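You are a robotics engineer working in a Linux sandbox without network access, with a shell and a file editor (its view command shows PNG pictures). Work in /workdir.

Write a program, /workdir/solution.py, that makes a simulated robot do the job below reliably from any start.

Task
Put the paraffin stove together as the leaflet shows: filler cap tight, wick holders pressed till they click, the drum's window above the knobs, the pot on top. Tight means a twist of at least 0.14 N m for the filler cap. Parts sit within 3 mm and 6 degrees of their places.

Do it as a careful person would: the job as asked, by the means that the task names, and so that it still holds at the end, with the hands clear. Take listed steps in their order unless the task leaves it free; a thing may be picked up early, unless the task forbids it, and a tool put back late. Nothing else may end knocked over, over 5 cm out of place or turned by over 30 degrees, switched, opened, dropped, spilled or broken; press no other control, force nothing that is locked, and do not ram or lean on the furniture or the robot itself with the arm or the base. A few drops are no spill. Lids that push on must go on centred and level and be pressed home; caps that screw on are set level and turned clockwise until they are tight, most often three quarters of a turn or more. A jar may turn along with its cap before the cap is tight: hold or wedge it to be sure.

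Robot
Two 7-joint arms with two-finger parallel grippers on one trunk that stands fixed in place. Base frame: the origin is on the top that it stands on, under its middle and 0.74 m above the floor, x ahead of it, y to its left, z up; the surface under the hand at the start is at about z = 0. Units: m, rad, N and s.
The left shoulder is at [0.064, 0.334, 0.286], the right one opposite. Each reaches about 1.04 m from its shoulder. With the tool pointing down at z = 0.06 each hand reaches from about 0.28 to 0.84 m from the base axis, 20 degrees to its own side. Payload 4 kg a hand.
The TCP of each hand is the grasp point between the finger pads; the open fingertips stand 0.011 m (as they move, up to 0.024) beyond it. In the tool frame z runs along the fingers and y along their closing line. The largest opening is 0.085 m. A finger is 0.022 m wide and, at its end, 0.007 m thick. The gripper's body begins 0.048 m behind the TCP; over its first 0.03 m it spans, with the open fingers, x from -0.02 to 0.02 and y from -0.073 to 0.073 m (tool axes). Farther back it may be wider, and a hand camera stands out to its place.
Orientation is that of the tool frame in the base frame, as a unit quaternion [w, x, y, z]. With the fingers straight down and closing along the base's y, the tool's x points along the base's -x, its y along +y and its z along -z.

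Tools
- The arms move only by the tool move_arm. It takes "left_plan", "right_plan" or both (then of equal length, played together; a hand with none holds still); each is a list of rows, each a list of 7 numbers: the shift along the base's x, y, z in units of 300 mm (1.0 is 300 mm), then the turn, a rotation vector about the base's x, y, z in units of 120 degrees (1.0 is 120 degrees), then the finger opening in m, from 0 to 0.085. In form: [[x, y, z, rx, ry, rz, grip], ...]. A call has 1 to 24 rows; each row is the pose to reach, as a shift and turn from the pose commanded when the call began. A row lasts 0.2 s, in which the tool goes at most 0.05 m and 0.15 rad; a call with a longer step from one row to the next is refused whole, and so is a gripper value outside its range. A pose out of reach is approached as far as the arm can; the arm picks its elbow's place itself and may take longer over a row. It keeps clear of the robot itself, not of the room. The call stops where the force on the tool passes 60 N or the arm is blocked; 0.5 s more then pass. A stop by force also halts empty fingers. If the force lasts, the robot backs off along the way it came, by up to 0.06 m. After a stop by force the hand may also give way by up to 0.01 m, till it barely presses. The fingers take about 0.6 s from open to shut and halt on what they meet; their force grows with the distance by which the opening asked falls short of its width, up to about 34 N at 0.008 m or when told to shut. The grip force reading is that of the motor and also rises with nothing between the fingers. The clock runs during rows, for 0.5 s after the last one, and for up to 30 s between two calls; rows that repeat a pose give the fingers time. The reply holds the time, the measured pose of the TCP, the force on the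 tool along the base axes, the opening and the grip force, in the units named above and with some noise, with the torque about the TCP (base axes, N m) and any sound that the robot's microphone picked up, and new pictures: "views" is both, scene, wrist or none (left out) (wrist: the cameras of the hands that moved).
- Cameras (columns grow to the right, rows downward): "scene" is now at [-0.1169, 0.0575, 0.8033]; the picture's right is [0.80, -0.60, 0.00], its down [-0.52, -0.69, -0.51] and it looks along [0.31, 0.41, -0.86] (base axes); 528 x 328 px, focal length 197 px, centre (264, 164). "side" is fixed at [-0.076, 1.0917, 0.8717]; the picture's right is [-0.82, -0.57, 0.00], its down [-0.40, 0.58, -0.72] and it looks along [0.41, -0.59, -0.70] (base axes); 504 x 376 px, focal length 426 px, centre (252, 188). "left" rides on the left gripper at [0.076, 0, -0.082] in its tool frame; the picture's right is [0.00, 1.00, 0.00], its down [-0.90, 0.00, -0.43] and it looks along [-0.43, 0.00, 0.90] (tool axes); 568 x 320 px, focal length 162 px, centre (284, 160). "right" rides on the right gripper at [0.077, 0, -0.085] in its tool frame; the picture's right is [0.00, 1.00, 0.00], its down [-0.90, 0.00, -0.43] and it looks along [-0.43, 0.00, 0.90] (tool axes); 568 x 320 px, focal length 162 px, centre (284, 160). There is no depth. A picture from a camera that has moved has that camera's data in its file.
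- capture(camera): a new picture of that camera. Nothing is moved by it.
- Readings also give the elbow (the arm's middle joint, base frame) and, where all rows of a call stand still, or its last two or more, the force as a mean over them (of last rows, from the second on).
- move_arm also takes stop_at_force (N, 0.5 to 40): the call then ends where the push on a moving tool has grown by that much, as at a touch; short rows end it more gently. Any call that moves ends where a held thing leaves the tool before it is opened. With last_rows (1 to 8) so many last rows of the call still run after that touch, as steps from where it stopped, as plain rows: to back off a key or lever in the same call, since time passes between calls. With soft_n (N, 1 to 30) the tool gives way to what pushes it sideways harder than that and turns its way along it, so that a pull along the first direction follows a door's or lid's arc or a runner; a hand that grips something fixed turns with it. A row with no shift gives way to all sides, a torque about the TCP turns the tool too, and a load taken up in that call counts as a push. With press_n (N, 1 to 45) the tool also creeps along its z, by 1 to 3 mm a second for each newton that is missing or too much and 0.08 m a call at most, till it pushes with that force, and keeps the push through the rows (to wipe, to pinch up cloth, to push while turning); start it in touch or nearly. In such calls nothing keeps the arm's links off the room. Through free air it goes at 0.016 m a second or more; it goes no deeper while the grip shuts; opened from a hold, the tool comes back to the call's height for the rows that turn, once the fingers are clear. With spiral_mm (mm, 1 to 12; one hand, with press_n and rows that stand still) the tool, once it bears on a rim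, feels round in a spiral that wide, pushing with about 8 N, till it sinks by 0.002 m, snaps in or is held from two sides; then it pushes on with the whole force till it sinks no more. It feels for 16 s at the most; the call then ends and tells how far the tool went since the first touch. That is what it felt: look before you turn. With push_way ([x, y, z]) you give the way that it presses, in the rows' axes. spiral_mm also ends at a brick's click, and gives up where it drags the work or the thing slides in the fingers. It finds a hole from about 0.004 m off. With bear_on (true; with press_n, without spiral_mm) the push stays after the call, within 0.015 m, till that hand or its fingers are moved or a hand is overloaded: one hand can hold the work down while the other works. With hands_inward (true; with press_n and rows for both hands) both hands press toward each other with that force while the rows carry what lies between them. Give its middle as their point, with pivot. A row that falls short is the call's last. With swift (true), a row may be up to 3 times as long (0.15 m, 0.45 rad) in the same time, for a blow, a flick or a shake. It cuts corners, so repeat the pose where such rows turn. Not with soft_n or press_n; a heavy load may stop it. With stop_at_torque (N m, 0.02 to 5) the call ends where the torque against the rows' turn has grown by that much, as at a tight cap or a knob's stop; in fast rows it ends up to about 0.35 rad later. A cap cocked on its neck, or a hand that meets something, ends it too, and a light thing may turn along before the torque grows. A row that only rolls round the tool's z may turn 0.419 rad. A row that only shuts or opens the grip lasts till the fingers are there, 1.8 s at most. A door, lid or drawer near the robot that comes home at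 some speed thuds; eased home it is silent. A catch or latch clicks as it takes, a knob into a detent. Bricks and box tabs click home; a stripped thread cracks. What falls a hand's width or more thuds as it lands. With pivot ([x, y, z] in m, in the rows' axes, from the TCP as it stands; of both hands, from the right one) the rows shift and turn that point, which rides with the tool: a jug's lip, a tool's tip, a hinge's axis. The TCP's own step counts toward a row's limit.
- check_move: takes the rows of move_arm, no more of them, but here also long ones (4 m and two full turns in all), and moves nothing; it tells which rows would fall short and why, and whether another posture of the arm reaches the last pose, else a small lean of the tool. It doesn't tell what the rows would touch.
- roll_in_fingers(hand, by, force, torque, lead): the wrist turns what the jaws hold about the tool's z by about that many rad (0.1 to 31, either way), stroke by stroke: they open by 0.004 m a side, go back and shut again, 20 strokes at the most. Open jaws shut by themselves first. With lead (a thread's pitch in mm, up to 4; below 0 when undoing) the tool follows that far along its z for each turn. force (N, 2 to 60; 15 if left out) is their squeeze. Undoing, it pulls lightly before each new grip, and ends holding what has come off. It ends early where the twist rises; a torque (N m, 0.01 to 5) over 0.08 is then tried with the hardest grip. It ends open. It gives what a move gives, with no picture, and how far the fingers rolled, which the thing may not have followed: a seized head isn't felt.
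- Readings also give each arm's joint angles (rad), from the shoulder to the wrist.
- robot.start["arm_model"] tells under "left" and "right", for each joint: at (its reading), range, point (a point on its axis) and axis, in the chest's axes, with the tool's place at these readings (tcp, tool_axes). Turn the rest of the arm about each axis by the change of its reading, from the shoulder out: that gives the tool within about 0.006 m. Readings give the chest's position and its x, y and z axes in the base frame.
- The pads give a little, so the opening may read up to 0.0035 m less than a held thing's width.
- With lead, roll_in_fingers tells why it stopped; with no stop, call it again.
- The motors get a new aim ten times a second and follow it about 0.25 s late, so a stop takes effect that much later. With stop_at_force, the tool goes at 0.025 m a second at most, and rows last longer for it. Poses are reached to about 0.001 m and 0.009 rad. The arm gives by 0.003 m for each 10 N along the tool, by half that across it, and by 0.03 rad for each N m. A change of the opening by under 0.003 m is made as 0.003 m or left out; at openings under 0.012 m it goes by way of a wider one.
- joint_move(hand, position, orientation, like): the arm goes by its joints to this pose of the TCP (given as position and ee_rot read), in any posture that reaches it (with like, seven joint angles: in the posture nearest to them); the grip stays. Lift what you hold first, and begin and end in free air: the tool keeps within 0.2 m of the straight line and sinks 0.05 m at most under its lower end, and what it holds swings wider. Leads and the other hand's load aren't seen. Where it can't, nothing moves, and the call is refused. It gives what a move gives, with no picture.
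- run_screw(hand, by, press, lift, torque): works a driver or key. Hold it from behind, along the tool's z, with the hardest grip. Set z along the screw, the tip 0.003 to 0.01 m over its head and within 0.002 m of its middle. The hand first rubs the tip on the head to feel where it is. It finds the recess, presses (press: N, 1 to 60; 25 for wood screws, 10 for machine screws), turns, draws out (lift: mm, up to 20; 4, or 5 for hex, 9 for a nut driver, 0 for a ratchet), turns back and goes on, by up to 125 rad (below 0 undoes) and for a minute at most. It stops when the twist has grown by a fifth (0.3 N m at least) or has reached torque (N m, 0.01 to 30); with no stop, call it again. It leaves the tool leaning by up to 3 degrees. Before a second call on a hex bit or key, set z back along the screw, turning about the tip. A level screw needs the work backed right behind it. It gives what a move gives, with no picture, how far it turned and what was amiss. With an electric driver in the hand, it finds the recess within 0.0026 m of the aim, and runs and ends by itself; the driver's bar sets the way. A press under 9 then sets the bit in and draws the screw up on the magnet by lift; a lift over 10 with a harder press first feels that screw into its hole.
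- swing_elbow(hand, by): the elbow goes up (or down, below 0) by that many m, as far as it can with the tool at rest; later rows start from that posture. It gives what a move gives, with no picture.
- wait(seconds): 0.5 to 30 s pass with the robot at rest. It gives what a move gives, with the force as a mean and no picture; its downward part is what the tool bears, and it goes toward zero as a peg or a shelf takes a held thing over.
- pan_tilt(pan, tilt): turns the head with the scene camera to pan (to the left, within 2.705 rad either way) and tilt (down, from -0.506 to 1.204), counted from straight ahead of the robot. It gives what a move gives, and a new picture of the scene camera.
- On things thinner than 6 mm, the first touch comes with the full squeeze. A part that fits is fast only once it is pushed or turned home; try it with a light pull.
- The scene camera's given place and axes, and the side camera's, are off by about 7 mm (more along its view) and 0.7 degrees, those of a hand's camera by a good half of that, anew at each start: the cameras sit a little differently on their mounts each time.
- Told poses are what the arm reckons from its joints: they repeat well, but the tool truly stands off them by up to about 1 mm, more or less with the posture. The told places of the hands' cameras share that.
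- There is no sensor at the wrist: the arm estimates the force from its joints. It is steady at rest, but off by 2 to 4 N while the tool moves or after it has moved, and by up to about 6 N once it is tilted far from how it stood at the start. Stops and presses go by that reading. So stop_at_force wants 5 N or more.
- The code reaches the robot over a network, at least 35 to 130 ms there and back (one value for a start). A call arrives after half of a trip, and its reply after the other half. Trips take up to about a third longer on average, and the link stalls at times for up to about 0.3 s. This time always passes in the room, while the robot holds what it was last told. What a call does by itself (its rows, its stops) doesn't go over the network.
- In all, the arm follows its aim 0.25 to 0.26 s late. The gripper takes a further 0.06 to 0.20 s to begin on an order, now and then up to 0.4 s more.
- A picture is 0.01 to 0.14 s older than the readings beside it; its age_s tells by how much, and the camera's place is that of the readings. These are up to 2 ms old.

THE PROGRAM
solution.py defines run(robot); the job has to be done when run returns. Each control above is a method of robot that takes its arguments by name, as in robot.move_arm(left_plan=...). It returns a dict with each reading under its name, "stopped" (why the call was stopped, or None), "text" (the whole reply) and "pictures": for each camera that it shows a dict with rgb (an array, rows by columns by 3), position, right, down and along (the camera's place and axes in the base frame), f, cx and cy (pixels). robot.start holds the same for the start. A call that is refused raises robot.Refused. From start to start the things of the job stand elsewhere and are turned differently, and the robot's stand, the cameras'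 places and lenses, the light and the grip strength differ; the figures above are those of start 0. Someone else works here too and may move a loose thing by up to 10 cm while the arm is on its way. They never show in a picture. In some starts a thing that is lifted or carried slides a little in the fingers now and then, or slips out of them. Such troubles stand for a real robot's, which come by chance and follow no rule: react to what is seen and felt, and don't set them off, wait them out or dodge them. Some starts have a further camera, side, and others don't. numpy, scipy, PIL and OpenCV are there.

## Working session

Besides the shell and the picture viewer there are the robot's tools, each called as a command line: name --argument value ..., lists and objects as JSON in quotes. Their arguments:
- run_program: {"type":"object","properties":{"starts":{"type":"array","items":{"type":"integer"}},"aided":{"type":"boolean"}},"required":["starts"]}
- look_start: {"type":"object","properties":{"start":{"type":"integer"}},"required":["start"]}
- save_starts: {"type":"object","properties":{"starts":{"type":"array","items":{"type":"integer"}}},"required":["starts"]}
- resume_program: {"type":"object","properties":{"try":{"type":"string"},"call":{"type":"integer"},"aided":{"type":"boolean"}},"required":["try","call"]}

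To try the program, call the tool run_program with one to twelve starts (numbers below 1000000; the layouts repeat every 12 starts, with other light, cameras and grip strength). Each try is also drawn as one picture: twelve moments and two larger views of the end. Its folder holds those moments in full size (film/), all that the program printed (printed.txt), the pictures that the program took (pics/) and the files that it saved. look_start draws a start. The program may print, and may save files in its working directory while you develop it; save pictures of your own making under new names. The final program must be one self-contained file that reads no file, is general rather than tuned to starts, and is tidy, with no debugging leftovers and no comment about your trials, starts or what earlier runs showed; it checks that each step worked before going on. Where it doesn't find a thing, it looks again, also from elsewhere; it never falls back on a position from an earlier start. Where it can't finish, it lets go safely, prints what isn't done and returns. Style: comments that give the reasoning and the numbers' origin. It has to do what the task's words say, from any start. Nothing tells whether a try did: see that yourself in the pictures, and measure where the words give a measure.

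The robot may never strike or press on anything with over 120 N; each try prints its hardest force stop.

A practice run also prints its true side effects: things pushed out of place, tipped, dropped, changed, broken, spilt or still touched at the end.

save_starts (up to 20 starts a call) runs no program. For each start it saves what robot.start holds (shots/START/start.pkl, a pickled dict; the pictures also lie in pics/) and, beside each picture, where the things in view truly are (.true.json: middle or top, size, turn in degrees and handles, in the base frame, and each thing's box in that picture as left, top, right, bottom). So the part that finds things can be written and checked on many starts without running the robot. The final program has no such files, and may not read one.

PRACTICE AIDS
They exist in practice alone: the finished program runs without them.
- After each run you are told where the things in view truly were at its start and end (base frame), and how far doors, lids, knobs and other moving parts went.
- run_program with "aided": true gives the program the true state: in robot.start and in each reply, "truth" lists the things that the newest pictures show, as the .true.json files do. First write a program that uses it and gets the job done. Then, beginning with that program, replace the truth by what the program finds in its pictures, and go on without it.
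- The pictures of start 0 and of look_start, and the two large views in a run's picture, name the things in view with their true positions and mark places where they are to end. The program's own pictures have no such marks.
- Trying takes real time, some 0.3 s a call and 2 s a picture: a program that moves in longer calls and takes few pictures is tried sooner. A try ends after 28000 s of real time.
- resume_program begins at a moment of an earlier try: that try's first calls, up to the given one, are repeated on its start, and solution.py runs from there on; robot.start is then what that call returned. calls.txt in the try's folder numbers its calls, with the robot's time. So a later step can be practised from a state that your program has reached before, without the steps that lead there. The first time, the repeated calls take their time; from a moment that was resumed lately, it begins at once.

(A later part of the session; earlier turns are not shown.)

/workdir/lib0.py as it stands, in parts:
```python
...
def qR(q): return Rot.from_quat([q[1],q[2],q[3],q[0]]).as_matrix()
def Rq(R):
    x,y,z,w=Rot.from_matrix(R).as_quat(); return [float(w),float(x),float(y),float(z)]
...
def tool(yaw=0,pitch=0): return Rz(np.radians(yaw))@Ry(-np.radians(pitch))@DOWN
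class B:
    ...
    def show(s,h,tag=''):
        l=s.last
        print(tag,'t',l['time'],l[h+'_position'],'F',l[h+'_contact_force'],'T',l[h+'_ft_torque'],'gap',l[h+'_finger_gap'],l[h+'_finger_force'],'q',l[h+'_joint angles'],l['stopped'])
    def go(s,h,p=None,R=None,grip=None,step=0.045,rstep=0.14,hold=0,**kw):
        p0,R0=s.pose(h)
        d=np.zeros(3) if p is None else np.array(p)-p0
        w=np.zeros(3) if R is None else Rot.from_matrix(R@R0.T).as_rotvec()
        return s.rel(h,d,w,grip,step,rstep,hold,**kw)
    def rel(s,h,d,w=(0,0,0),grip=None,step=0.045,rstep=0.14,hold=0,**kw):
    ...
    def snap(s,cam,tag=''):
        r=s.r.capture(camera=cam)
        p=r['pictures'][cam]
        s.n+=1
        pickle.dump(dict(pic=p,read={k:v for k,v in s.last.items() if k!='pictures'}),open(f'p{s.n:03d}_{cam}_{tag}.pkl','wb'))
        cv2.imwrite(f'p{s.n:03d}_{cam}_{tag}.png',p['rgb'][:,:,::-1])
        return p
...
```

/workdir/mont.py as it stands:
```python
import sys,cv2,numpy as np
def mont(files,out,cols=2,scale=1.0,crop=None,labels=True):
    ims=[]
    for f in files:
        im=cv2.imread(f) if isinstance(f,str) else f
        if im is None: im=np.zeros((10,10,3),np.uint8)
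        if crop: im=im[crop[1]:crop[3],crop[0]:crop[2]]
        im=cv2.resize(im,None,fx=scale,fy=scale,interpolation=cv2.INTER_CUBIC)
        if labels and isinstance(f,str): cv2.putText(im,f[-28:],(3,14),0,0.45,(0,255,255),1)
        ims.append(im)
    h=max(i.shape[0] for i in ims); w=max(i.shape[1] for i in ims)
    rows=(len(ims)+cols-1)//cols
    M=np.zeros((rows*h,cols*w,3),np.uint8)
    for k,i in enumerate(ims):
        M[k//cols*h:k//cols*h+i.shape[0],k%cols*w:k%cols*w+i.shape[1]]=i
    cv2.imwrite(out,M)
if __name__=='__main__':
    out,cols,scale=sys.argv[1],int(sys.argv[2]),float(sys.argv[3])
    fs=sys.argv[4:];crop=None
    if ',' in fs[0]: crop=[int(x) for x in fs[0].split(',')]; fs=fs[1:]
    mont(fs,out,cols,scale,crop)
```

View /workdir/v/a.png

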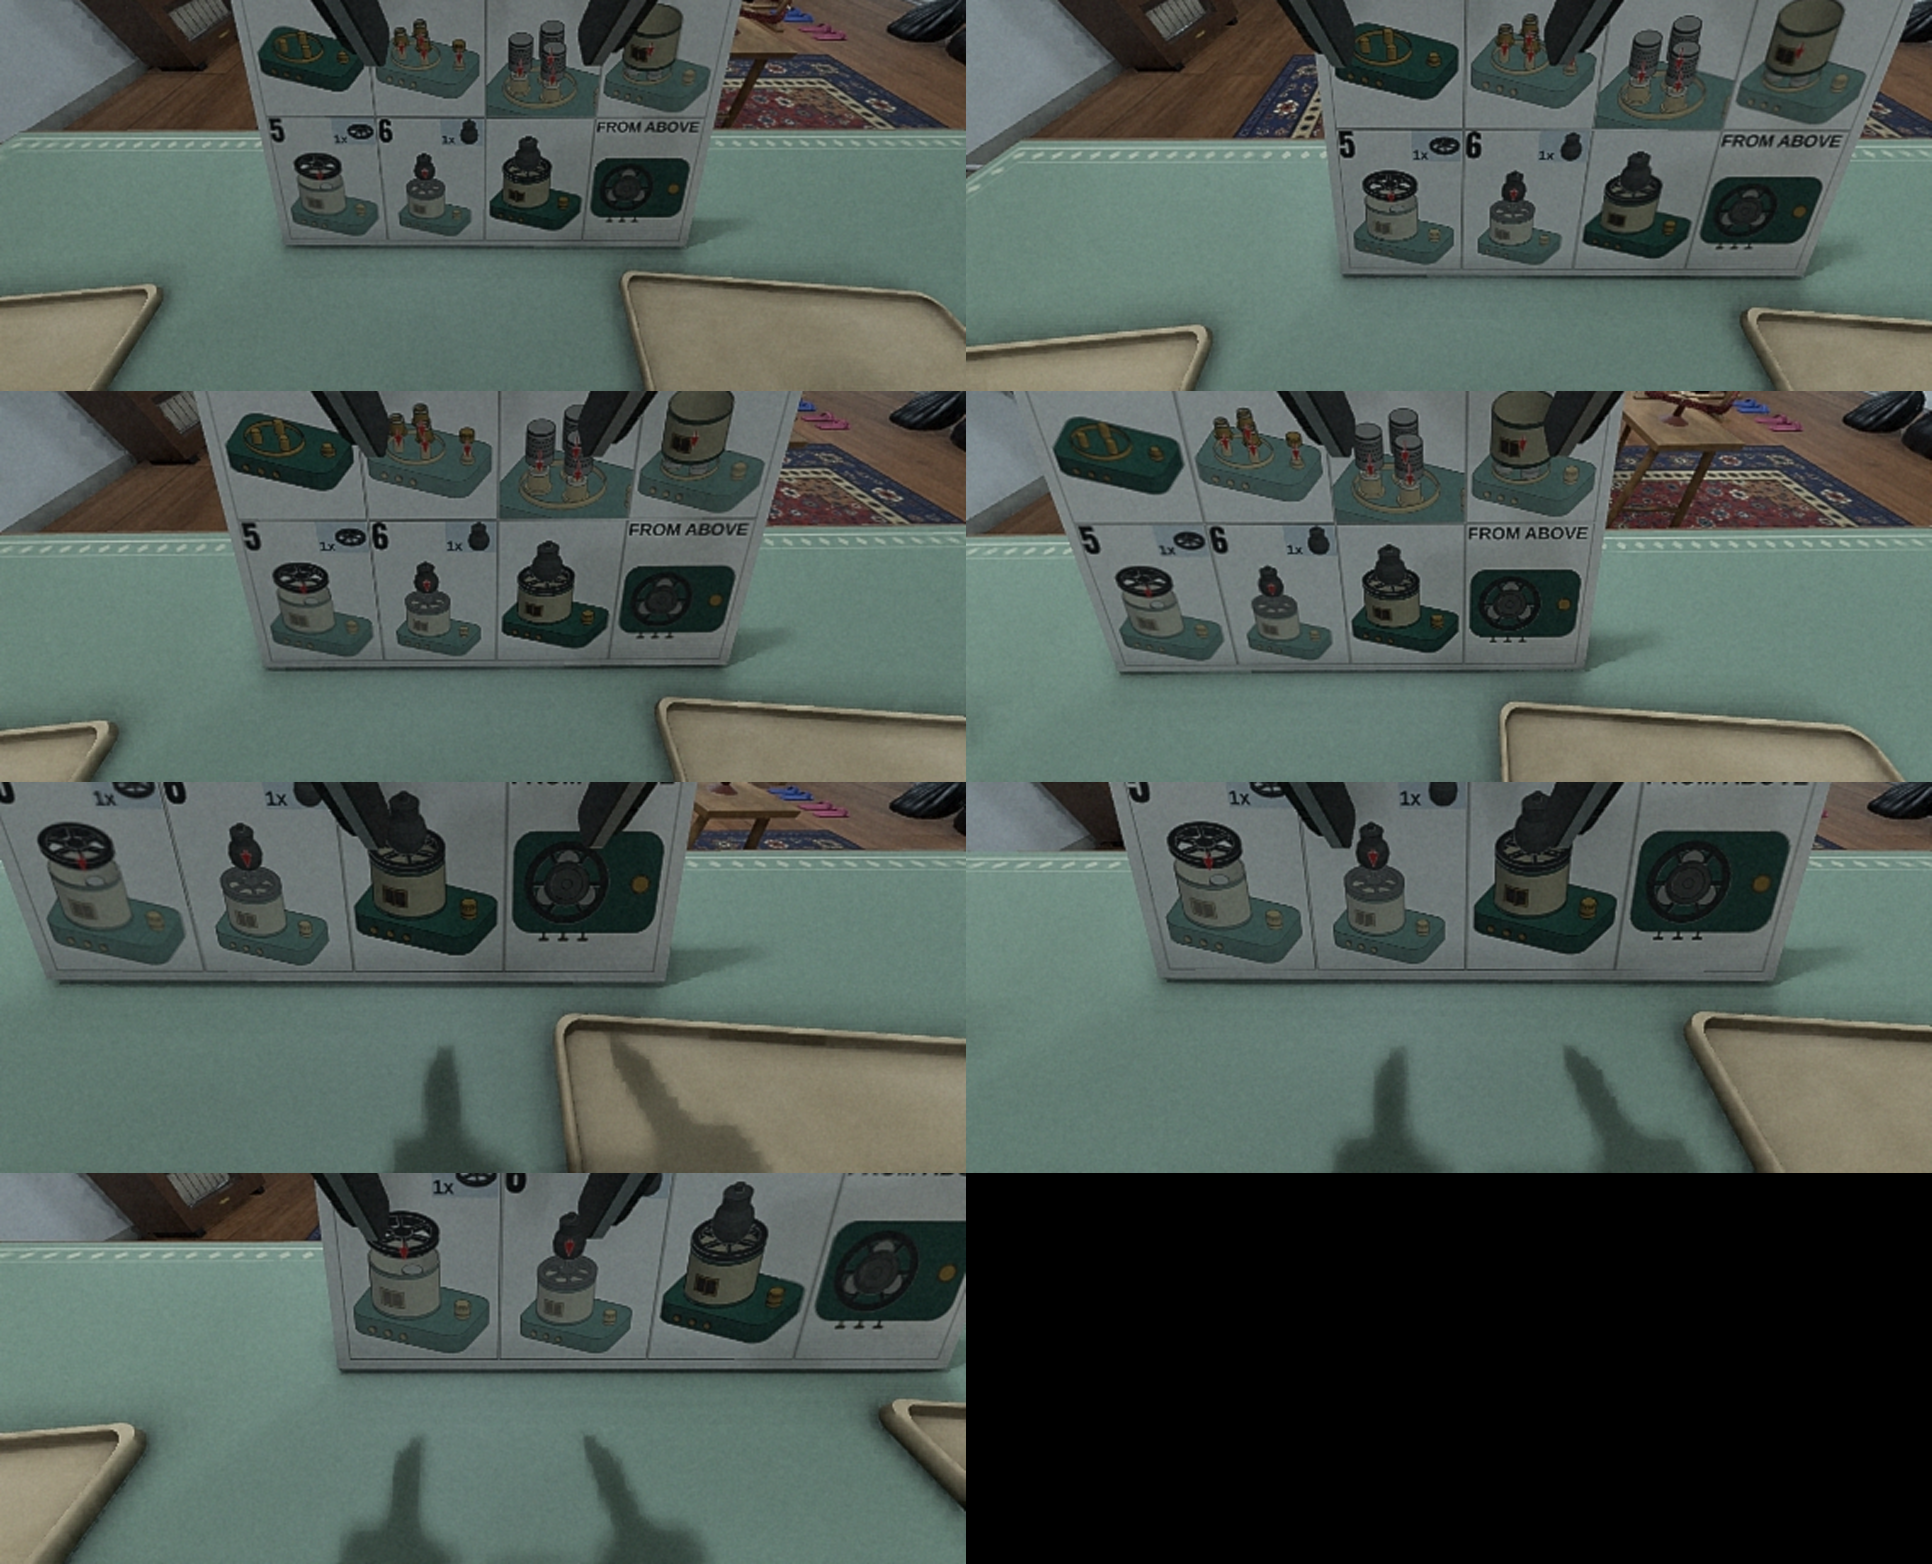

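View /workdir/v/b.png

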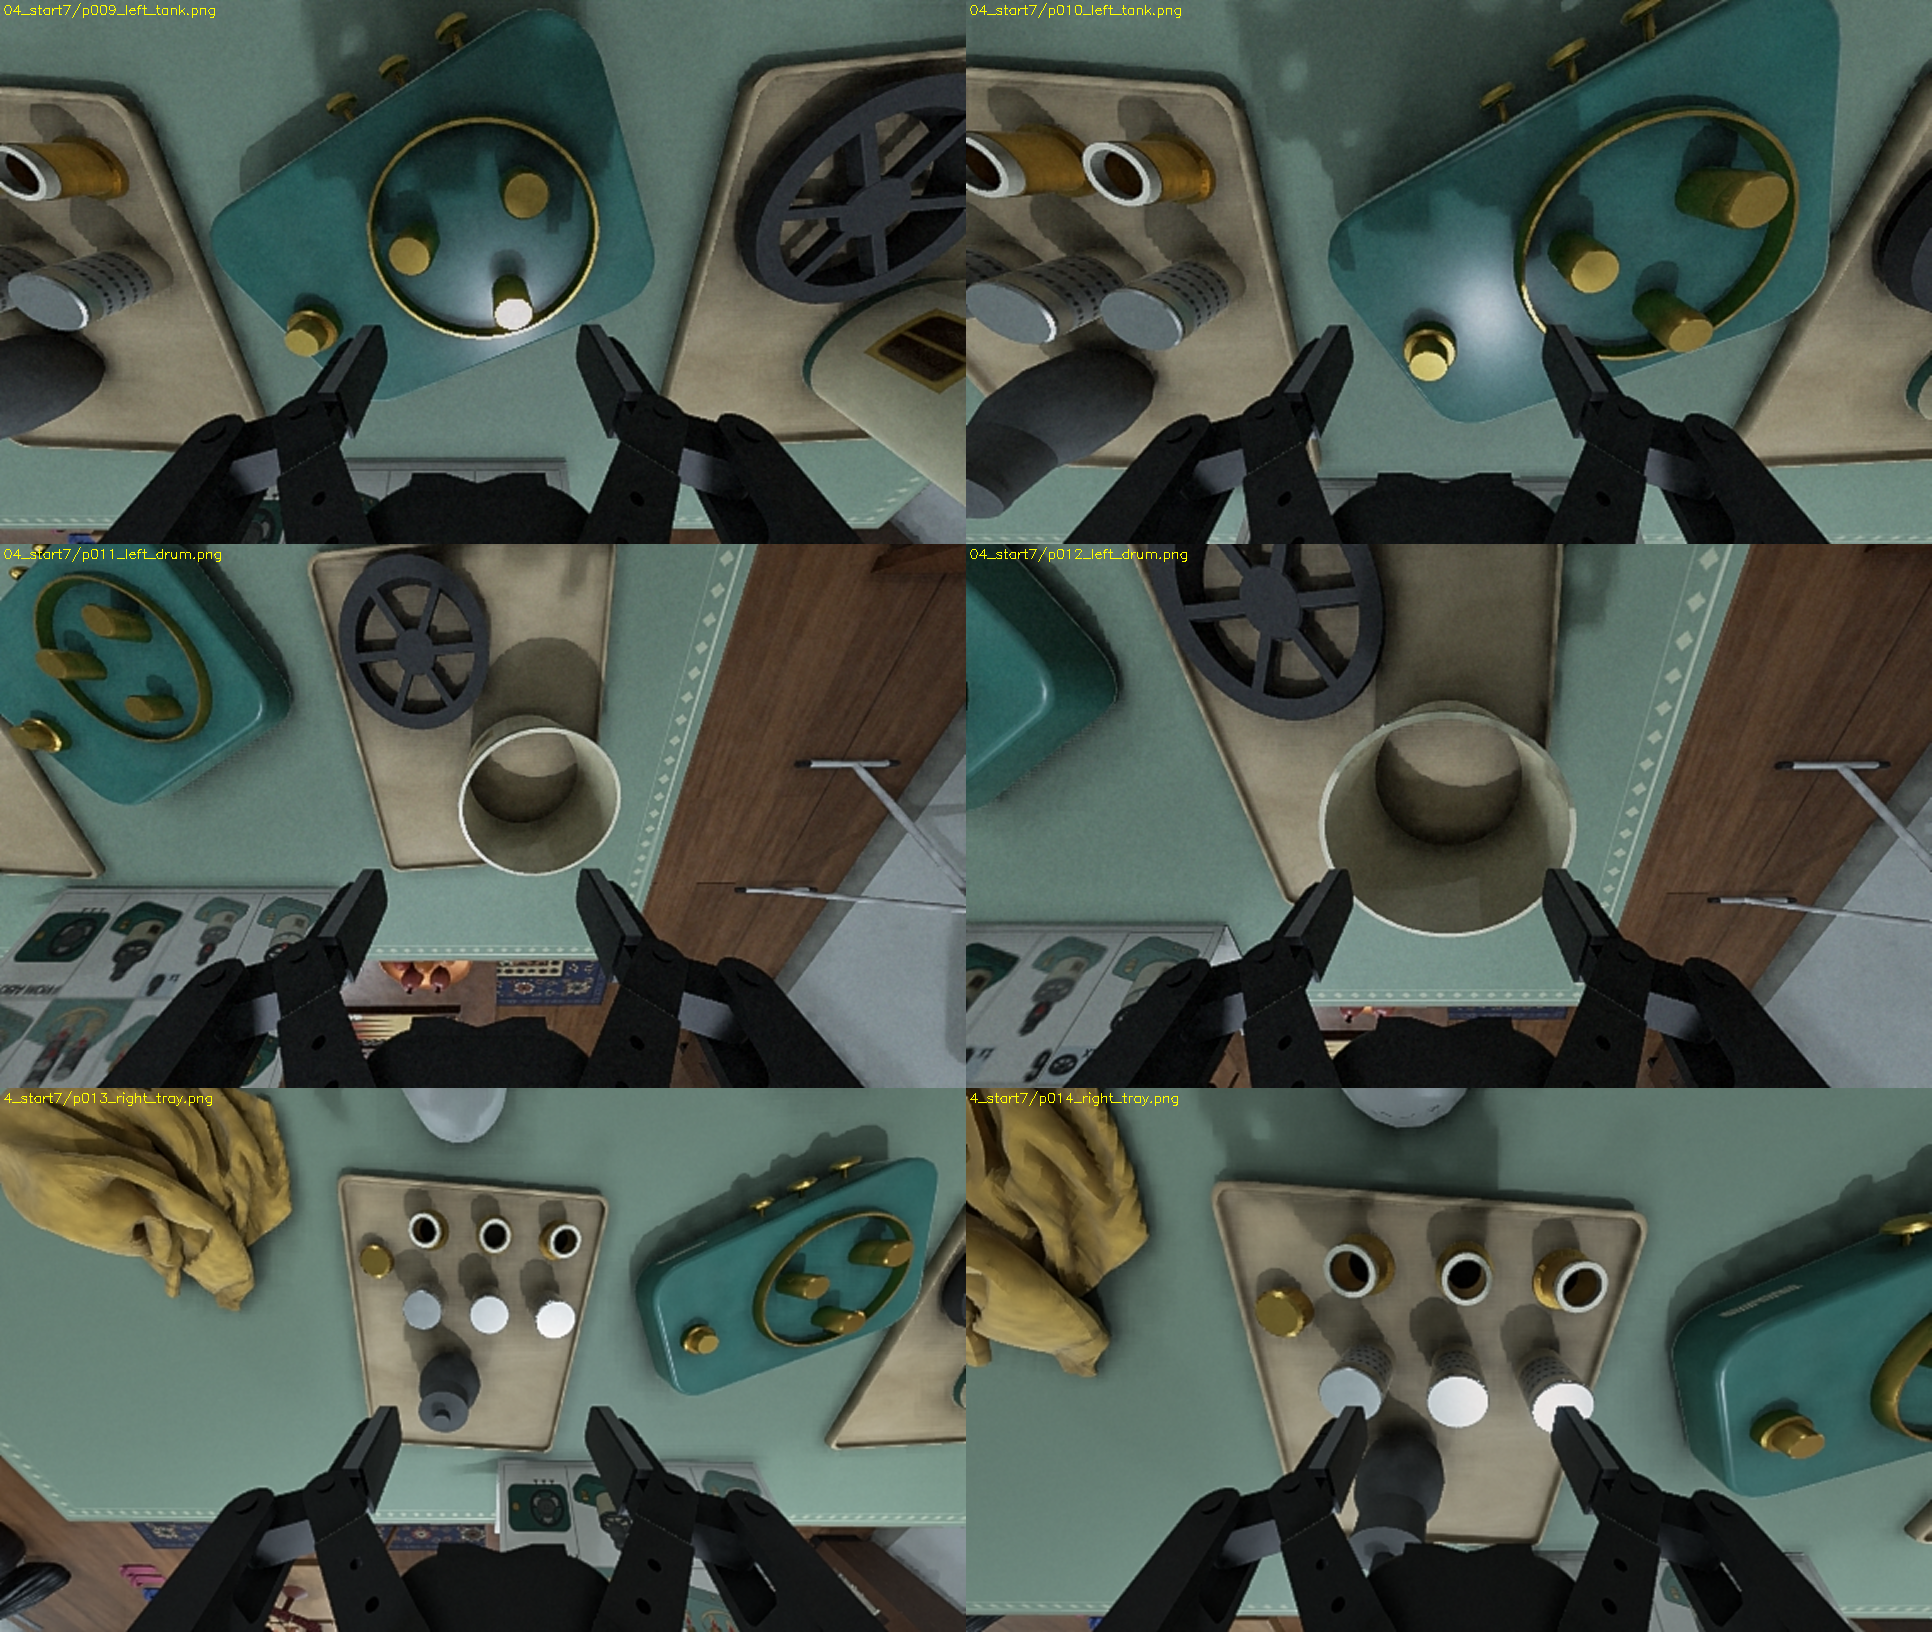

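```bash
cd /workdir; python3 - <<'E'
import cv2,pickle,numpy as np
im=cv2.imread('runs/004_start7/p007_left_leaf.png')[::-1,::-1]
a=cv2.resize(im[100:200,290:500],None,fx=7,fy=7,interpolation=cv2.INTER_CUBIC).astype(float)
im=cv2.imread('runs/004_start7/p003_left_leaf.png')[::-1,::-1]
b=cv2.resize(im[80:170,260:470],None,fx=7,fy=7,interpolation=cv2.INTER_CUBIC).astype(float)
cv2.imwrite('v/a.png',np.clip(np.vstack([a,b])*2.2,0,255).astype(np.uint8))
for s in (0,4,7):
  d=pickle.load(open(f'shots/{s}/start.pkl','rb'))
  for h in ('left','right'):
    m=d['arm_model'][h]; P=np.array(m['point']);A=np.array(m['axis'])
    print(s,h,np.round(np.linalg.norm(np.diff(np.vstack([P,m['tcp']]),axis=0),axis=1),4), P[0],A[0])
    p=d['pictures'][h]
    from lib0 import qR
    R=qR(d[h+'_ee_rot']); print('  cam',R.T@(p['position']-d[h+'_position']),R.T@p['along'],R.T@p['right'])
E
```

```text
0 left [0.1284 0.2105 0.2105 0.2086 0.1059 0.1674 0.1421] [ 0.06    0.33   -0.1283] [ 0.  0. -1.]
  cam [ 0.07650325  0.001547   -0.0829    ] [-0.43009874  0.0010602   0.9028    ] [ 6.0000080e-04  1.0000008e+00 -9.0000000e-04]
0 right [0.1284 0.2105 0.2105 0.2086 0.1059 0.1674 0.1421] [ 0.06   -0.33   -0.1283] [0. 0. 1.]
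  cam [ 0.07669825 -0.0009534  -0.0845    ] [-4.3000094e-01 -3.9999060e-05  9.0280000e-01] [1.0000180e-04 1.0000018e+00 1.0000000e-04]
4 left [0.1284 0.2106 0.2105 0.2086 0.106  0.1674 0.1421] [ 0.06    0.33   -0.1283] [ 0.  0. -1.]
  cam [ 0.0775     -0.0005704  -0.08519903] [-0.4289      0.0015066   0.90329879] [ 1.0000000e-04  9.9999860e-01 -1.6999986e-03]
4 right [0.1284 0.2105 0.2105 0.2085 0.106  0.1674 0.1421] [ 0.06   -0.33   -0.1283] [0. 0. 1.]
  cam [ 0.07659985  0.0001532  -0.0846    ] [-4.30300939e-01  3.93990606e-05  9.02700000e-01] [-1.499999e-03  9.999990e-01 -8.000000e-04]
7 left [0.1284 0.2105 0.2105 0.2085 0.106  0.1675 0.142 ] [ 0.06    0.33   -0.1283] [ 0.  0. -1.]
  cam [ 0.07579765 -0.0012516  -0.0858    ] [-4.31499737e-01  5.62999737e-04  9.02100000e-01] [ 7.0000060e-04  1.0000006e+00 -3.0000000e-04]
7 right [0.1284 0.2105 0.2105 0.2085 0.1059 0.1675 0.142 ] [ 0.06   -0.33   -0.1283] [0. 0. 1.]
  cam [ 0.07726583  0.00090873 -0.08434563] [-4.32106688e-01 -3.24813376e-04  9.01837593e-01] [-5.00214999e-04  1.00000600e+00  1.02999785e-04]
```

View /workdir/v/a.png

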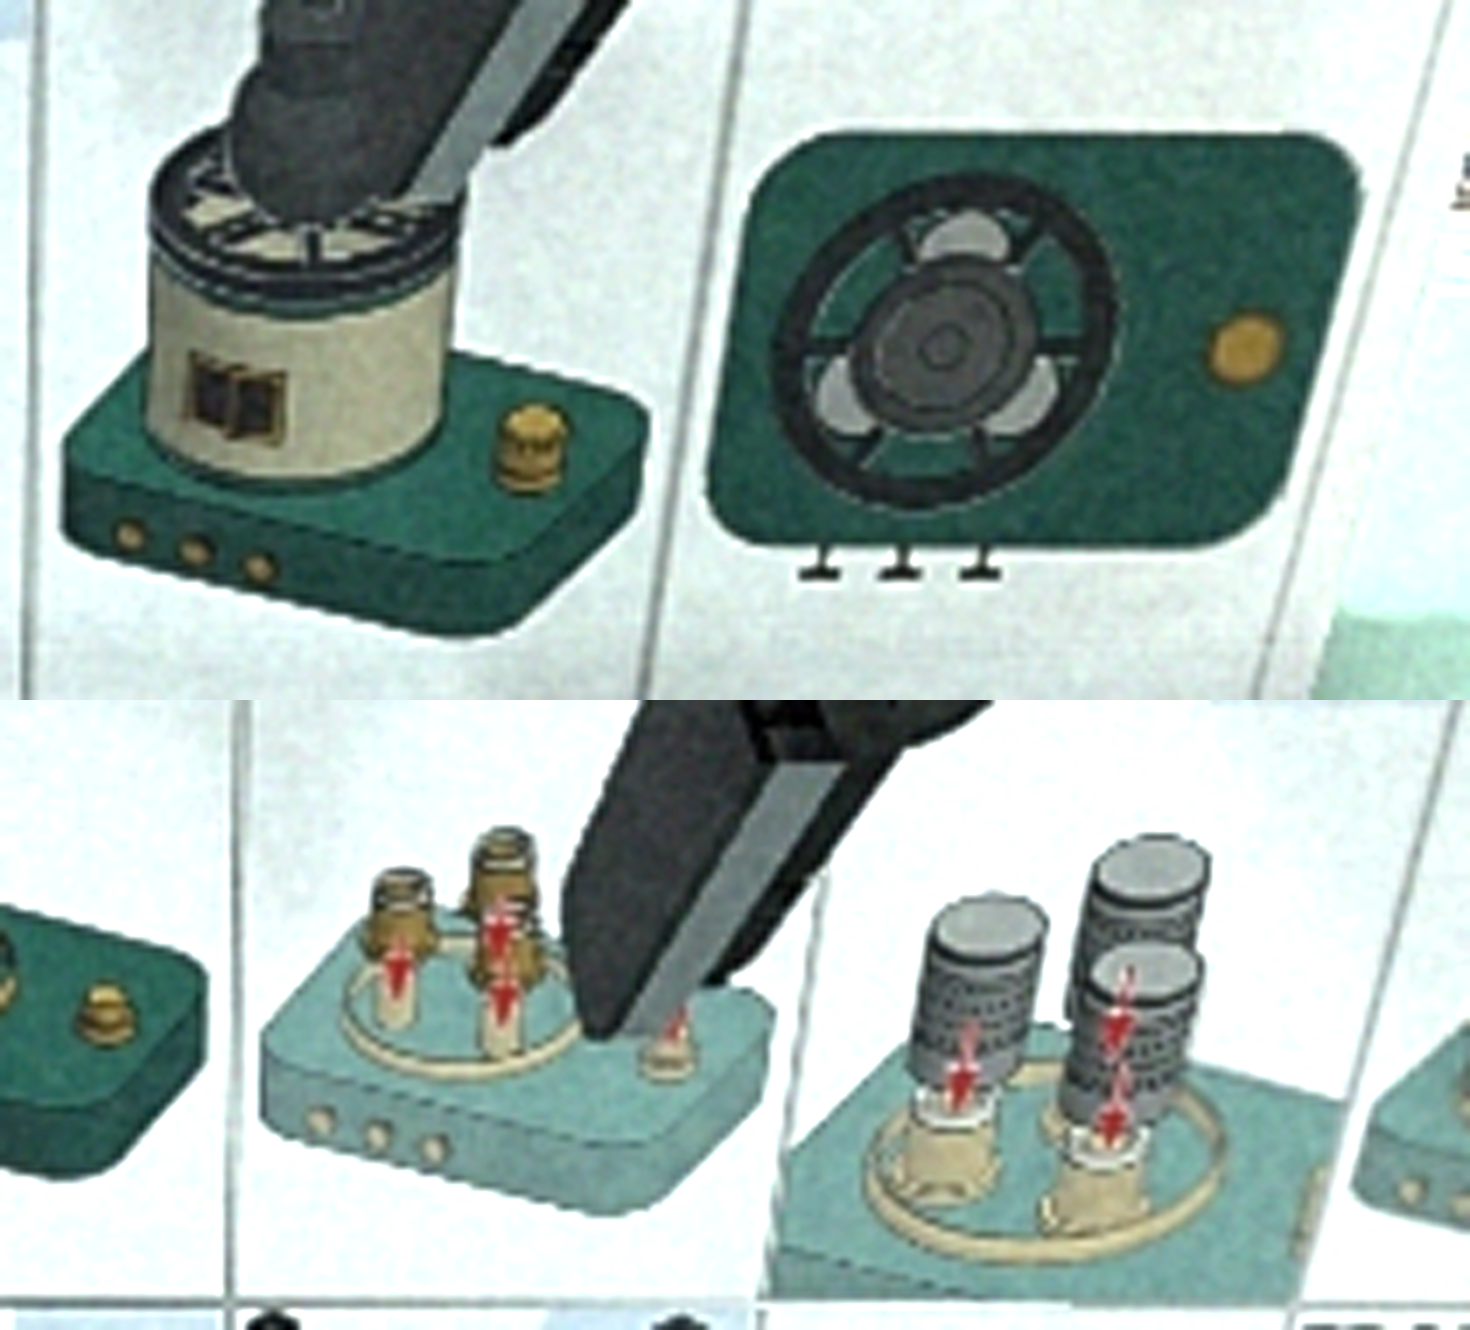

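```bash
cd /workdir; cat >> lib0.py <<'E'
class Kin:
    def __init__(s,start,h):
        m=start['arm_model'][h]; c=np.array(start['chest position'])
        s.at=np.array(m['at']); s.P=np.array(m['point'])+c; s.A=np.array(m['axis']); s.A/=np.linalg.norm(s.A,axis=1)[:,None]
        s.tcp=np.array(m['tcp'])+c; s.R=Rot.from_matrix(np.array(m['tool_axes']).T).as_matrix(); s.rng=np.array(m['range'])
    def fk(s,q):
        R=np.eye(3);t=np.zeros(3);P=[];A=[]
        for i in range(7):
            P.append(R@s.P[i]+t);A.append(R@s.A[i])
            r=cv2.Rodrigues(s.A[i]*(q[i]-s.at[i]))[0]
            t=t+R@(s.P[i]-r@s.P[i]);R=R@r
        return R@s.tcp+t,R@s.R,np.array(P),np.array(A)
    def ik(s,p,R,q,it=60):
        q=np.array(q,float);q[2]=0
        for _ in range(it):
            p1,R1,P,A=s.fk(q)
            e=np.r_[p-p1,0.3*cv2.Rodrigues(R@R1.T)[0].ravel()]
            if np.linalg.norm(e)<1e-5: break
            J=np.vstack([np.cross(A,p1-P).T,0.3*A.T]);J[:,2]=0
            dq=J.T@np.linalg.solve(J@J.T+1e-4*np.eye(6),e)
            q+=dq*min(1,0.5/np.abs(dq).max())
        return (q+np.pi)%(2*np.pi)-np.pi,np.linalg.norm(e)
def jm(b,h,p,R):
    k=Kin(b.r.start,h);p=np.array(p,float)
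    w=p-0.31*R[:,2]-k.P[1]; az=np.arctan2(w[1],w[0]); yaw=np.arctan2(R[1,1],R[0,1])-np.pi/2
    best=None
    for sg in (1,-1):
        q,e=k.ik(p,R,[sg*az,0.4,0,1.6,0,1.1,np.pi/2+yaw-az])
        if e<1e-3 and q[3]>0 and abs(q[0])<2.5 and q[5]>0: best=q;break
    print('jm',h,p,best)
    b.last=b.r.joint_move(hand=h,position=list(map(float,p)),orientation=Rq(R),like=list(map(float,best)))
    b.show(h,'  ->')
E
cat lib0.py > solution.py; cat >> solution.py <<'E'
def run(robot):
    b=B(robot)
    print(robot.start.get('truth'))
    print(robot.check_move(left_plan=[[0,0,-0.5,0,0,0,0.085],[-0.7,0,-0.7,0,0,0,0.085],[1.5,0,-0.7,0,0,0,0.085],[0,0,-0.5,0,0,1.3,0.085]]))
    print(robot.check_move(left_plan=[[0,0,-0.5,0,0,0,0.085]]))
    jm(b,'right',[0.37,-0.1,0.3],tool(0))
    c=np.array([0.36,0.48,0.05])
    jm(b,'left',c+[0,0,0.2],tool(0))
    b.snap('left','tank')
    for yaw,pitch,dist in [(0,0,0.1),(60,0,0.1),(-45,0,0.14),(-90,0,0.09),(-135,0,0.1),(-180,0,0.1),(-180,-20,0.1),(-90,25,0.12),(-90,50,0.14),(-60,50,0.14),(-60,0,0.15),(0,-20,0.08)]:
        R=tool(yaw,pitch)
        b.go('left',c+[0,0,0.0]-dist*(R@np.array([-0.25,0,0.97]))+[0,0,0.015*(pitch>30)],R,hold=1);b.show('left',f'{yaw} {pitch}');b.snap('left','tank')
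    b.go('left',c+[0,0,0.15],tool(0))
    for d in ([0.001,0,0],[0.001,0,0],[-0.001,0,0],[-0.001,0,0],[0,0.0005,0],[0,0.0005,0],[0,-0.001,0],[0,0,0.001],[0,0,-0.001],[0,0,0],[0,0,0]):
        b.rel('left',d); b.show('left',str(d)); print(b.last['left_ee_rot'])
    for g in (0.06,0.04,0.02,0.0,0.085):
        b.rel('left',[0,0,0],grip=g); b.show('left',str(g)); b.snap('left','fing')
    print(b.last['text'])
E
```

```text
(no output)
```

run_program --starts '[0]' --aided true

```text
start 0: the program ran to its end; ended at 48 s after 51 calls; force stops 0; side effects: none; picture: runs/005_start0/film.png
truly, at the start (base frame, m): stove tank middle [0.342, 0.464, 0.039], turned -102.0 degrees; flame cap middle [0.311, 0.225, 0.034], turned -93.0 degrees; flame cap middle [0.307, 0.156, 0.034], turned -93.0 degrees; flame cap middle [0.303, 0.086, 0.034], turned -93.0 degrees; stove drum middle [0.426, 0.844, 0.061], turned -38.0 degrees; pot grate middle [0.291, 0.737, 0.017], turned -88.0 degrees; stone dizi pot middle [0.405, 0.108, 0.06], turned -93.0 degrees; wick holder middle [0.236, 0.229, 0.024], turned -93.0 degrees; wick holder middle [0.232, 0.16, 0.024], turned -93.0 degrees; wick holder middle [0.229, 0.09, 0.024], turned -93.0 degrees; filler cap middle [0.26, 0.031, 0.017], turned -93.0 degrees; right stove tray middle [0.361, 0.129, 0.007], turned -93.0 degrees; yellow t-shirt middle [0.201, -0.159, 0.033], its own corners (two of the hem, then the upper outer ends) [[0.137, -0.154, 0.001], [0.175, -0.164, 0.001], [0.226, -0.252, 0.001], [0.151, -0.08, 0.001]], the middle of its top edge [0.298, -0.175, 0.002], 22% lying open; stove leaflet middle [0.662, 0.355, 0.133], turned -89.0 degrees
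truly, at the end (base frame, m): stove tank middle [0.4, 0.471, 0.039], turned -103.0 degrees; flame cap middle [0.311, 0.225, 0.034], turned -93.0 degrees; flame cap middle [0.307, 0.156, 0.034], turned -93.0 degrees; flame cap middle [0.303, 0.086, 0.034], turned -93.0 degrees; stove drum middle [0.426, 0.844, 0.061], turned -38.0 degrees; pot grate middle [0.291, 0.737, 0.017], turned -88.0 degrees; stone dizi pot middle [0.405, 0.108, 0.06], turned -93.0 degrees; wick holder middle [0.236, 0.229, 0.024], turned -93.0 degrees; wick holder middle [0.232, 0.16, 0.024], turned -93.0 degrees; wick holder middle [0.229, 0.09, 0.024], turned -93.0 degrees; filler cap middle [0.26, 0.031, 0.017], turned -93.0 degrees; yellow t-shirt middle [0.201, -0.159, 0.033], its own corners (two of the hem, then the upper outer ends) [[0.137, -0.154, 0.001], [0.175, -0.164, 0.001], [0.226, -0.252, 0.001], [0.151, -0.08, 0.001]], the middle of its top edge [0.298, -0.175, 0.002], 22% lying open; stove leaflet middle [0.662, 0.355, 0.133], turned -89.0 degrees; left stove tray middle [0.38, 0.79, 0.007], turned -88.0 degrees; right stove tray middle [0.361, 0.129, 0.007], turned -93.0 degrees
0.511, 0.384, 1.288, 2.044, -0.433, 1.026, -2.154] None
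[0.001, -0.001, 1.0, 0.002]
[0, 0, 0.001] t 40.2 [0.36, 0.4801, 0.2008] F [0.9, -0.4, 2.7] T [0.11, 0.06, -0.1] gap 0.0852 0.0 q [0.515, 0.382, 1.29, 2.042, -0.431, 1.028, -2.155] None
[0.001, -0.001, 1.0, 0.002]
[0, 0, -0.001] t 41.1 [0.3602, 0.4801, 0.1995] F [0.4, -0.6, 2.6] T [0.18, -0.01, -0.09] gap 0.0852 0.1 q [0.511, 0.384, 1.288, 2.044, -0.433, 1.026, -2.154] None
[0.001, -0.001, 1.0, 0.002]
[0, 0, 0] t 41.9 [0.3602, 0.4801, 0.1996] F [0.3, -0.6, 2.4] T [0.17, -0.05, -0.09] gap 0.0852 0.1 q [0.511, 0.384, 1.288, 2.044, -0.433, 1.026, -2.154] None
[0.001, -0.001, 1.0, 0.002]
[0, 0, 0] t 42.6 [0.3602, 0.4801, 0.1996] F [0.3, -0.6, 2.5] T [0.18, -0.03, -0.08] gap 0.0852 0.1 q [0.511, 0.384, 1.288, 2.044, -0.433, 1.026, -2.154] None
[0.001, -0.001, 1.0, 0.002]
0.06 t 43.9 [0.3602, 0.4801, 0.1996] F [0.3, -0.7, 2.6] T [0.18, -0.03, -0.09] gap 0.0604 0.0 q [0.511, 0.384, 1.288, 2.044, -0.433, 1.025, -2.154] None
0.04 t 45.0 [0.3602, 0.4801, 0.1996] F [0.4, -0.6, 2.5] T [0.18, -0.02, -0.09] gap 0.0404 0.1 q [0.511, 0.384, 1.288, 2.044, -0.433, 1.025, -2.154] None
0.02 t 46.0 [0.3602, 0.4801, 0.1995] F [0.4, -0.6, 2.5] T [0.17, -0.03, -0.09] gap 0.0204 0.1 q [0.511, 0.384, 1.288, 2.044, -0.433, 1.025, -2.154] None
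0.0 t 47.0 [0.3602, 0.4801, 0.1995] F [0.4, -0.6, 2.4] T [0.19, -0.03, -0.1] gap 0.0 25.2 q [0.511, 0.384, 1.288, 2.044, -0.433, 1.025, -2.154] None
0.085 t 48.4 [0.3602, 0.4801, 0.1995] F [0.5, -0.6, 2.4] T [0.17, -0.03, -0.08] gap 0.0852 0.1 q [0.511, 0.384, 1.288, 2.044, -0.433, 1.025, -2.154] None
time: 48.4
left_position: [0.3602, 0.4801, 0.1995]
left_ee_rot: [0.001, -0.001, 1.0, 0.002]
left_contact_force: [0.5, -0.6, 2.4]
left_mean force: [0.37, -0.68, 2.56]
left_ft_torque: [0.17, -0.03, -0.08]
left_finger_gap: 0.0852
left_finger_force: 0.1
left_joint angles: [0.511, 0.384, 1.288, 2.044, -0.433, 1.025, -2.154]
left_elbow: [0.2071, 0.2588, 0.674]
right_position: [0.3701, -0.1001, 0.3]
right_ee_rot: [0.0, 0.001, 1.0, 0.0]
right_contact_force: [-0.4, -0.4, 0.0]
right_mean force: [-0.45, -0.42, -0.05]
right_ft_torque: [0.14, -0.13, 0.0]
right_finger_gap: 0.0852
right_finger_force: 0.1
right_joint angles: [0.628, 0.202, -0.009, 1.655, 0.002, 1.286, 2.505]
right_elbow: [0.1309, -0.2851, 0.698]
left joints allow a turn about the tool's z of: [5.76, -1.745]
chest position: [-0.0001, -0.0001, 0.286]
chest axes: [[1.0, 0.0, 0.0], [0.0, 1.0, 0.0], [0.0, 0.0, 1.0]]
head pan, tilt: [0.927, 1.033]
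```

```bash
cd /workdir; sed -n 2,52p runs/005_start0/printed.txt | cut -c1-900; python3 mont.py v/a.png 3 1.15 runs/005_start0/p0*.png
```

```text
{'stopped': None, 'text': 'left hand would fall short: row 2, 3, 4 (row 2: joint 4, 7 at its end (1 is at the shoulder); short by 0.041 m and 0.0 rad; another posture of the arm reaches the last pose)', 'left hand would fall short': 'row 2, 3, 4 (row 2: joint 4, 7 at its end (1 is at the shoulder); short by 0.041 m and 0.0 rad; another posture of the arm reaches the last pose)', 'truth': [{'name': 'stove tank', 'centre': [0.342, 0.464, 0.039], 'size': [0.25, 0.191, 0.078], 'yaw': -102.0, 'tilt': 0, 'foot_top_z': [0.0, 0.078]}, {'name': 'flame cap', 'centre': [0.311, 0.225, 0.034], 'size': [0.041, 0.041, 0.055], 'yaw': -93.0, 'tilt': 0, 'foot_top_z': [0.006, 0.061]}, {'name': 'flame cap', 'centre': [0.307, 0.156, 0.034], 'size': [0.041, 0.041, 0.055], 'yaw': -93.0, 'tilt': 0, 'foot_top_z': [0.006, 0.061]}, {'name': 'flame cap', 'centre': [0.303, 0.086, 0.034], 'size': [0.041, 0.041, 0.055
{'stopped': None, 'text': 'every row is in reach', 'every row is in reach': '', 'truth': [{'name': 'stove tank', 'centre': [0.342, 0.464, 0.039], 'size': [0.25, 0.191, 0.078], 'yaw': -102.0, 'tilt': 0, 'foot_top_z': [0.0, 0.078]}, {'name': 'flame cap', 'centre': [0.311, 0.225, 0.034], 'size': [0.041, 0.041, 0.055], 'yaw': -93.0, 'tilt': 0, 'foot_top_z': [0.006, 0.061]}, {'name': 'flame cap', 'centre': [0.307, 0.156, 0.034], 'size': [0.041, 0.041, 0.055], 'yaw': -93.0, 'tilt': 0, 'foot_top_z': [0.006, 0.061]}, {'name': 'flame cap', 'centre': [0.303, 0.086, 0.034], 'size': [0.041, 0.041, 0.055], 'yaw': -93.0, 'tilt': 0, 'foot_top_z': [0.006, 0.061]}, {'name': 'stove drum', 'centre': [0.426, 0.844, 0.061], 'size': [0.14, 0.14, 0.11], 'yaw': -38.0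, 'tilt': 0, 'foot_top_z': [0.006, 0.116]}, {'name': 'pot grate', 'centre': [0.291, 0.737, 0.017], 'size': [0.144, 0.144, 0.022], 'yaw': -88.0, 'ti
jm right [ 0.37 -0.1   0.3 ] [ 6.34959423e-01  2.02264904e-01  0.00000000e+00  1.65440980e+00
 -3.59096671e-05  1.28475345e+00  2.50656100e+00]
  -> t 1.8 [0.3701, -0.1, 0.3001] F [-0.6, -0.1, -0.2] T [0.14, -0.14, 0.0] gap 0.0852 0.0 q [0.628, 0.201, -0.007, 1.655, 0.0, 1.285, 2.505] None
jm left [0.36 0.48 0.25] [-4.67541542e-01  1.32956150e-01  0.00000000e+00  1.91197383e+00
  5.50316706e-05  1.09656022e+00 -2.67391494e+00]
  -> t 6.3 [0.3601, 0.48, 0.2504] F [1.5, -1.9, 0.0] T [0.27, 0.12, -0.03] gap 0.0852 0.1 q [-0.422, 0.134, 0.047, 1.909, -0.005, 1.103, -2.67] None
0 0 t 7.8 [0.3346, 0.4802, 0.147] F [0.8, -1.0, 3.3] T [0.15, 0.02, 0.01] gap 0.0852 0.1 q [-0.447, 0.251, 0.072, 2.171, -0.03, 0.717, -2.602] None
60 0 t 10.4 [0.3479, 0.4584, 0.147] F [2.4, -1.2, 1.0] T [0.37, 0.23, -0.04] gap 0.0852 0.1 q [0.508, 0.476, 1.267, 2.192, -0.602, 0.89, -3.054] None
-45 0 t 14.0 [0.3349, 0.5044, 0.1853] F [1.2, -0.6, 0.3] T [0.12, 0.07, -0.02] gap 0.0852 0.2 q [0.173, 0.26, 0.902, 2.094, -0.255, 0.895, -1.489] None
-90 0 t 16.0 [0.3606, 0.5022, 0.137] F [2.3, -1.9, 1.1] T [0.42, 0.26, 0.01] gap 0.0852 0.0 q [-0.051, 0.372, 0.614, 2.101, -0.312, 0.757, -0.707] None
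-135 0 t 18.0 [0.3776, 0.4981, 0.1477] F [0.5, -2.2, 0.6] T [0.35, 0.09, -0.07] gap 0.0852 0.1 q [-0.166, 0.351, 0.414, 2.04, -0.192, 0.789, -0.096] None
-180 0 t 20.1 [0.3852, 0.4799, 0.1473] F [0.8, -1.5, 1.4] T [0.37, 0.11, 0.0] gap 0.0852 0.0 q [-0.271, 0.337, 0.208, 2.042, -0.096, 0.77, 0.538] None
-180 -20 t 21.8 [0.3494, 0.4796, 0.1493] F [2.8, -0.9, 0.3] T [0.31, 0.22, -0.01] gap 0.0852 0.0 q [-0.775, 0.155, -0.091, 2.398, -0.592, 0.379, 1.218] None
-90 25 t 25.2 [0.3603, 0.5574, 0.1424] F [0.8, -0.5, 0.9] T [0.2, -0.06, -0.07] gap 0.0852 0.0 q [-0.56, 0.623, 0.478, 1.73, -0.517, 1.288, -0.297] None
-90 50 t 26.8 [0.3605, 0.6064, 0.1259] F [-0.8, -3.9, 1.7] T [0.55, -0.23, -0.05] gap 0.0852 0.1 q [-0.859, 0.997, 0.37, 1.276, -0.597, 1.789, -0.225] None
-60 50 t 28.4 [0.2959, 0.5888, 0.1253] F [2.1, -1.2, 1.4] T [0.36, 0.18, -0.26] gap 0.0852 0.1 q [-1.026, 0.824, 0.468, 1.759, -0.775, 1.538, -0.192] None
-60 0 t 30.7 [0.342, 0.5122, 0.1953] F [1.5, 1.1, 0.3] T [-0.07, 0.16, -0.02] gap 0.0852 0.1 q [0.168, 0.276, 0.929, 2.042, -0.274, 0.953, -1.187] None
0 -20 t 33.1 [0.3674, 0.4809, 0.1301] F [1.6, -0.8, 2.3] T [0.2, 0.02, 0.06] gap 0.0852 0.2 q [0.321, 0.777, 1.093, 1.838, -0.473, 1.234, -2.183] None
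[0.001, 0, 0] t 35.0 [0.3608, 0.4802, 0.1998] F [0.2, -0.8, 1.6] T [0.24, -0.08, -0.11] gap 0.0852 0.0 q [0.511, 0.386, 1.286, 2.042, -0.435, 1.026, -2.154] None
[0.001, -0.001, 1.0, 0.002]
[0.001, 0, 0] t 35.8 [0.3617, 0.4794, 0.1998] F [0.1, -0.8, 1.9] T [0.19, -0.1, -0.09] gap 0.0852 0.1 q [0.511, 0.387, 1.286, 2.04, -0.436, 1.028, -2.155] None
[0.001, -0.001, 1.0, 0.002]
[-0.001, 0, 0] t 36.5 [0.3616, 0.4794, 0.1998] F [0.2, -0.6, 1.9] T [0.21, -0.08, -0.1] gap 0.0852 0.1 q [0.511, 0.387, 1.286, 2.04, -0.436, 1.028, -2.155] None
[0.001, -0.001, 1.0, 0.002]
[-0.001, 0, 0] t 37.3 [0.3601, 0.4792, 0.1998] F [0.1, -0.5, 2.3] T [0.16, -0.06, -0.09] gap 0.0852 0.1 q [0.515, 0.384, 1.29, 2.046, -0.433, 1.025, -2.155] None
[0.001, -0.001, 1.0, 0.002]
[0, 0.0005, 0] t 38.0 [0.36, 0.4802, 0.1999] F [1.7, -1.2, 2.5] T [0.22, 0.14, -0.11] gap 0.0852 0.0 q [0.511, 0.384, 1.288, 2.044, -0.433, 1.026, -2.154] None
[0.001, -0.001, 1.0, 0.002]
[0, 0.0005, 0] t 38.8 [0.3598, 0.48, 0.1998] F [1.4, -0.7, 2.2] T [0.18, 0.09, -0.14] gap 0.0852 0.0 q [0.511, 0.384, 1.288, 2.044, -0.433, 1.026, -2.154] None
[0.001, -0.001, 1.0, 0.002]
[0, -0.001, 0] t 39.5 [0.3598, 0.48, 0.1998] F [1.7, -0.9, 2.3] T [0.2, 0.14, -0.12] gap 0.0852 0.0 q [0.511, 0.384, 1.288, 2.044, -0.433, 1.026, -2.154] None
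[0.001, -0.001, 1.0, 0.002]
[0, 0, 0.001] t 40.2 [0.36, 0.4801, 0.2008] F [0.9, -0.4, 2.7] T [0.11, 0.06, -0.1] gap 0.0852 0.0 q [0.515, 0.382, 1.29, 2.042, -0.431, 1.028, -2.155] None
[0.001, -0.001, 1.0, 0.002]
[0, 0, -0.001] t 41.1 [0.3602, 0.4801, 0.1995] F [0.4, -0.6, 2.6] T [0.18, -0.01, -0.09] gap 0.0852 0.1 q [0.511, 0.384, 1.288, 2.044, -0.433, 1.026, -2.154] None
[0.001, -0.001, 1.0, 0.002]
[0, 0, 0] t 41.9 [0.3602, 0.4801, 0.1996] F [0.3, -0.6, 2.4] T [0.17, -0.05, -0.09] gap 0.0852 0.1 q [0.511, 0.384, 1.288, 2.044, -0.433, 1.026, -2.154] None
[0.001, -0.001, 1.0, 0.002]
[0, 0, 0] t 42.6 [0.3602, 0.4801, 0.1996] F [0.3, -0.6, 2.5] T [0.18, -0.03, -0.08] gap 0.0852 0.1 q [0.511, 0.384, 1.288, 2.044, -0.433, 1.026, -2.154] None
[0.001, -0.001, 1.0, 0.002]
0.06 t 43.9 [0.3602, 0.4801, 0.1996] F [0.3, -0.7, 2.6] T [0.18, -0.03, -0.09] gap 0.0604 0.0 q [0.511, 0.384, 1.288, 2.044, -0.433, 1.025, -2.154] None
0.04 t 45.0 [0.3602, 0.4801, 0.1996] F [0.4, -0.6, 2.5] T [0.18, -0.02, -0.09] gap 0.0404 0.1 q [0.511, 0.384, 1.288, 2.044, -0.433, 1.025, -2.154] None
0.02 t 46.0 [0.3602, 0.4801, 0.1995] F [0.4, -0.6, 2.5] T [0.17, -0.03, -0.09] gap 0.0204 0.1 q [0.511, 0.384, 1.288, 2.044, -0.433, 1.025, -2.154] None
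0.0 t 47.0 [0.3602, 0.4801, 0.1995] F [0.4, -0.6, 2.4] T [0.19, -0.03, -0.1] gap 0.0 25.2 q [0.511, 0.384, 1.288, 2.044, -0.433, 1.025, -2.154] None
0.085 t 48.4 [0.3602, 0.4801, 0.1995] F [0.5, -0.6, 2.4] T [0.17, -0.03, -0.08] gap 0.0852 0.1 q [0.511, 0.384, 1.288, 2.044, -0.433, 1.025, -2.154] None
time: 48.4
left_position: [0.3602, 0.4801, 0.1995]
left_ee_rot: [0.001, -0.001, 1.0, 0.002]
left_contact_force: [0.5, -0.6, 2.4]
```

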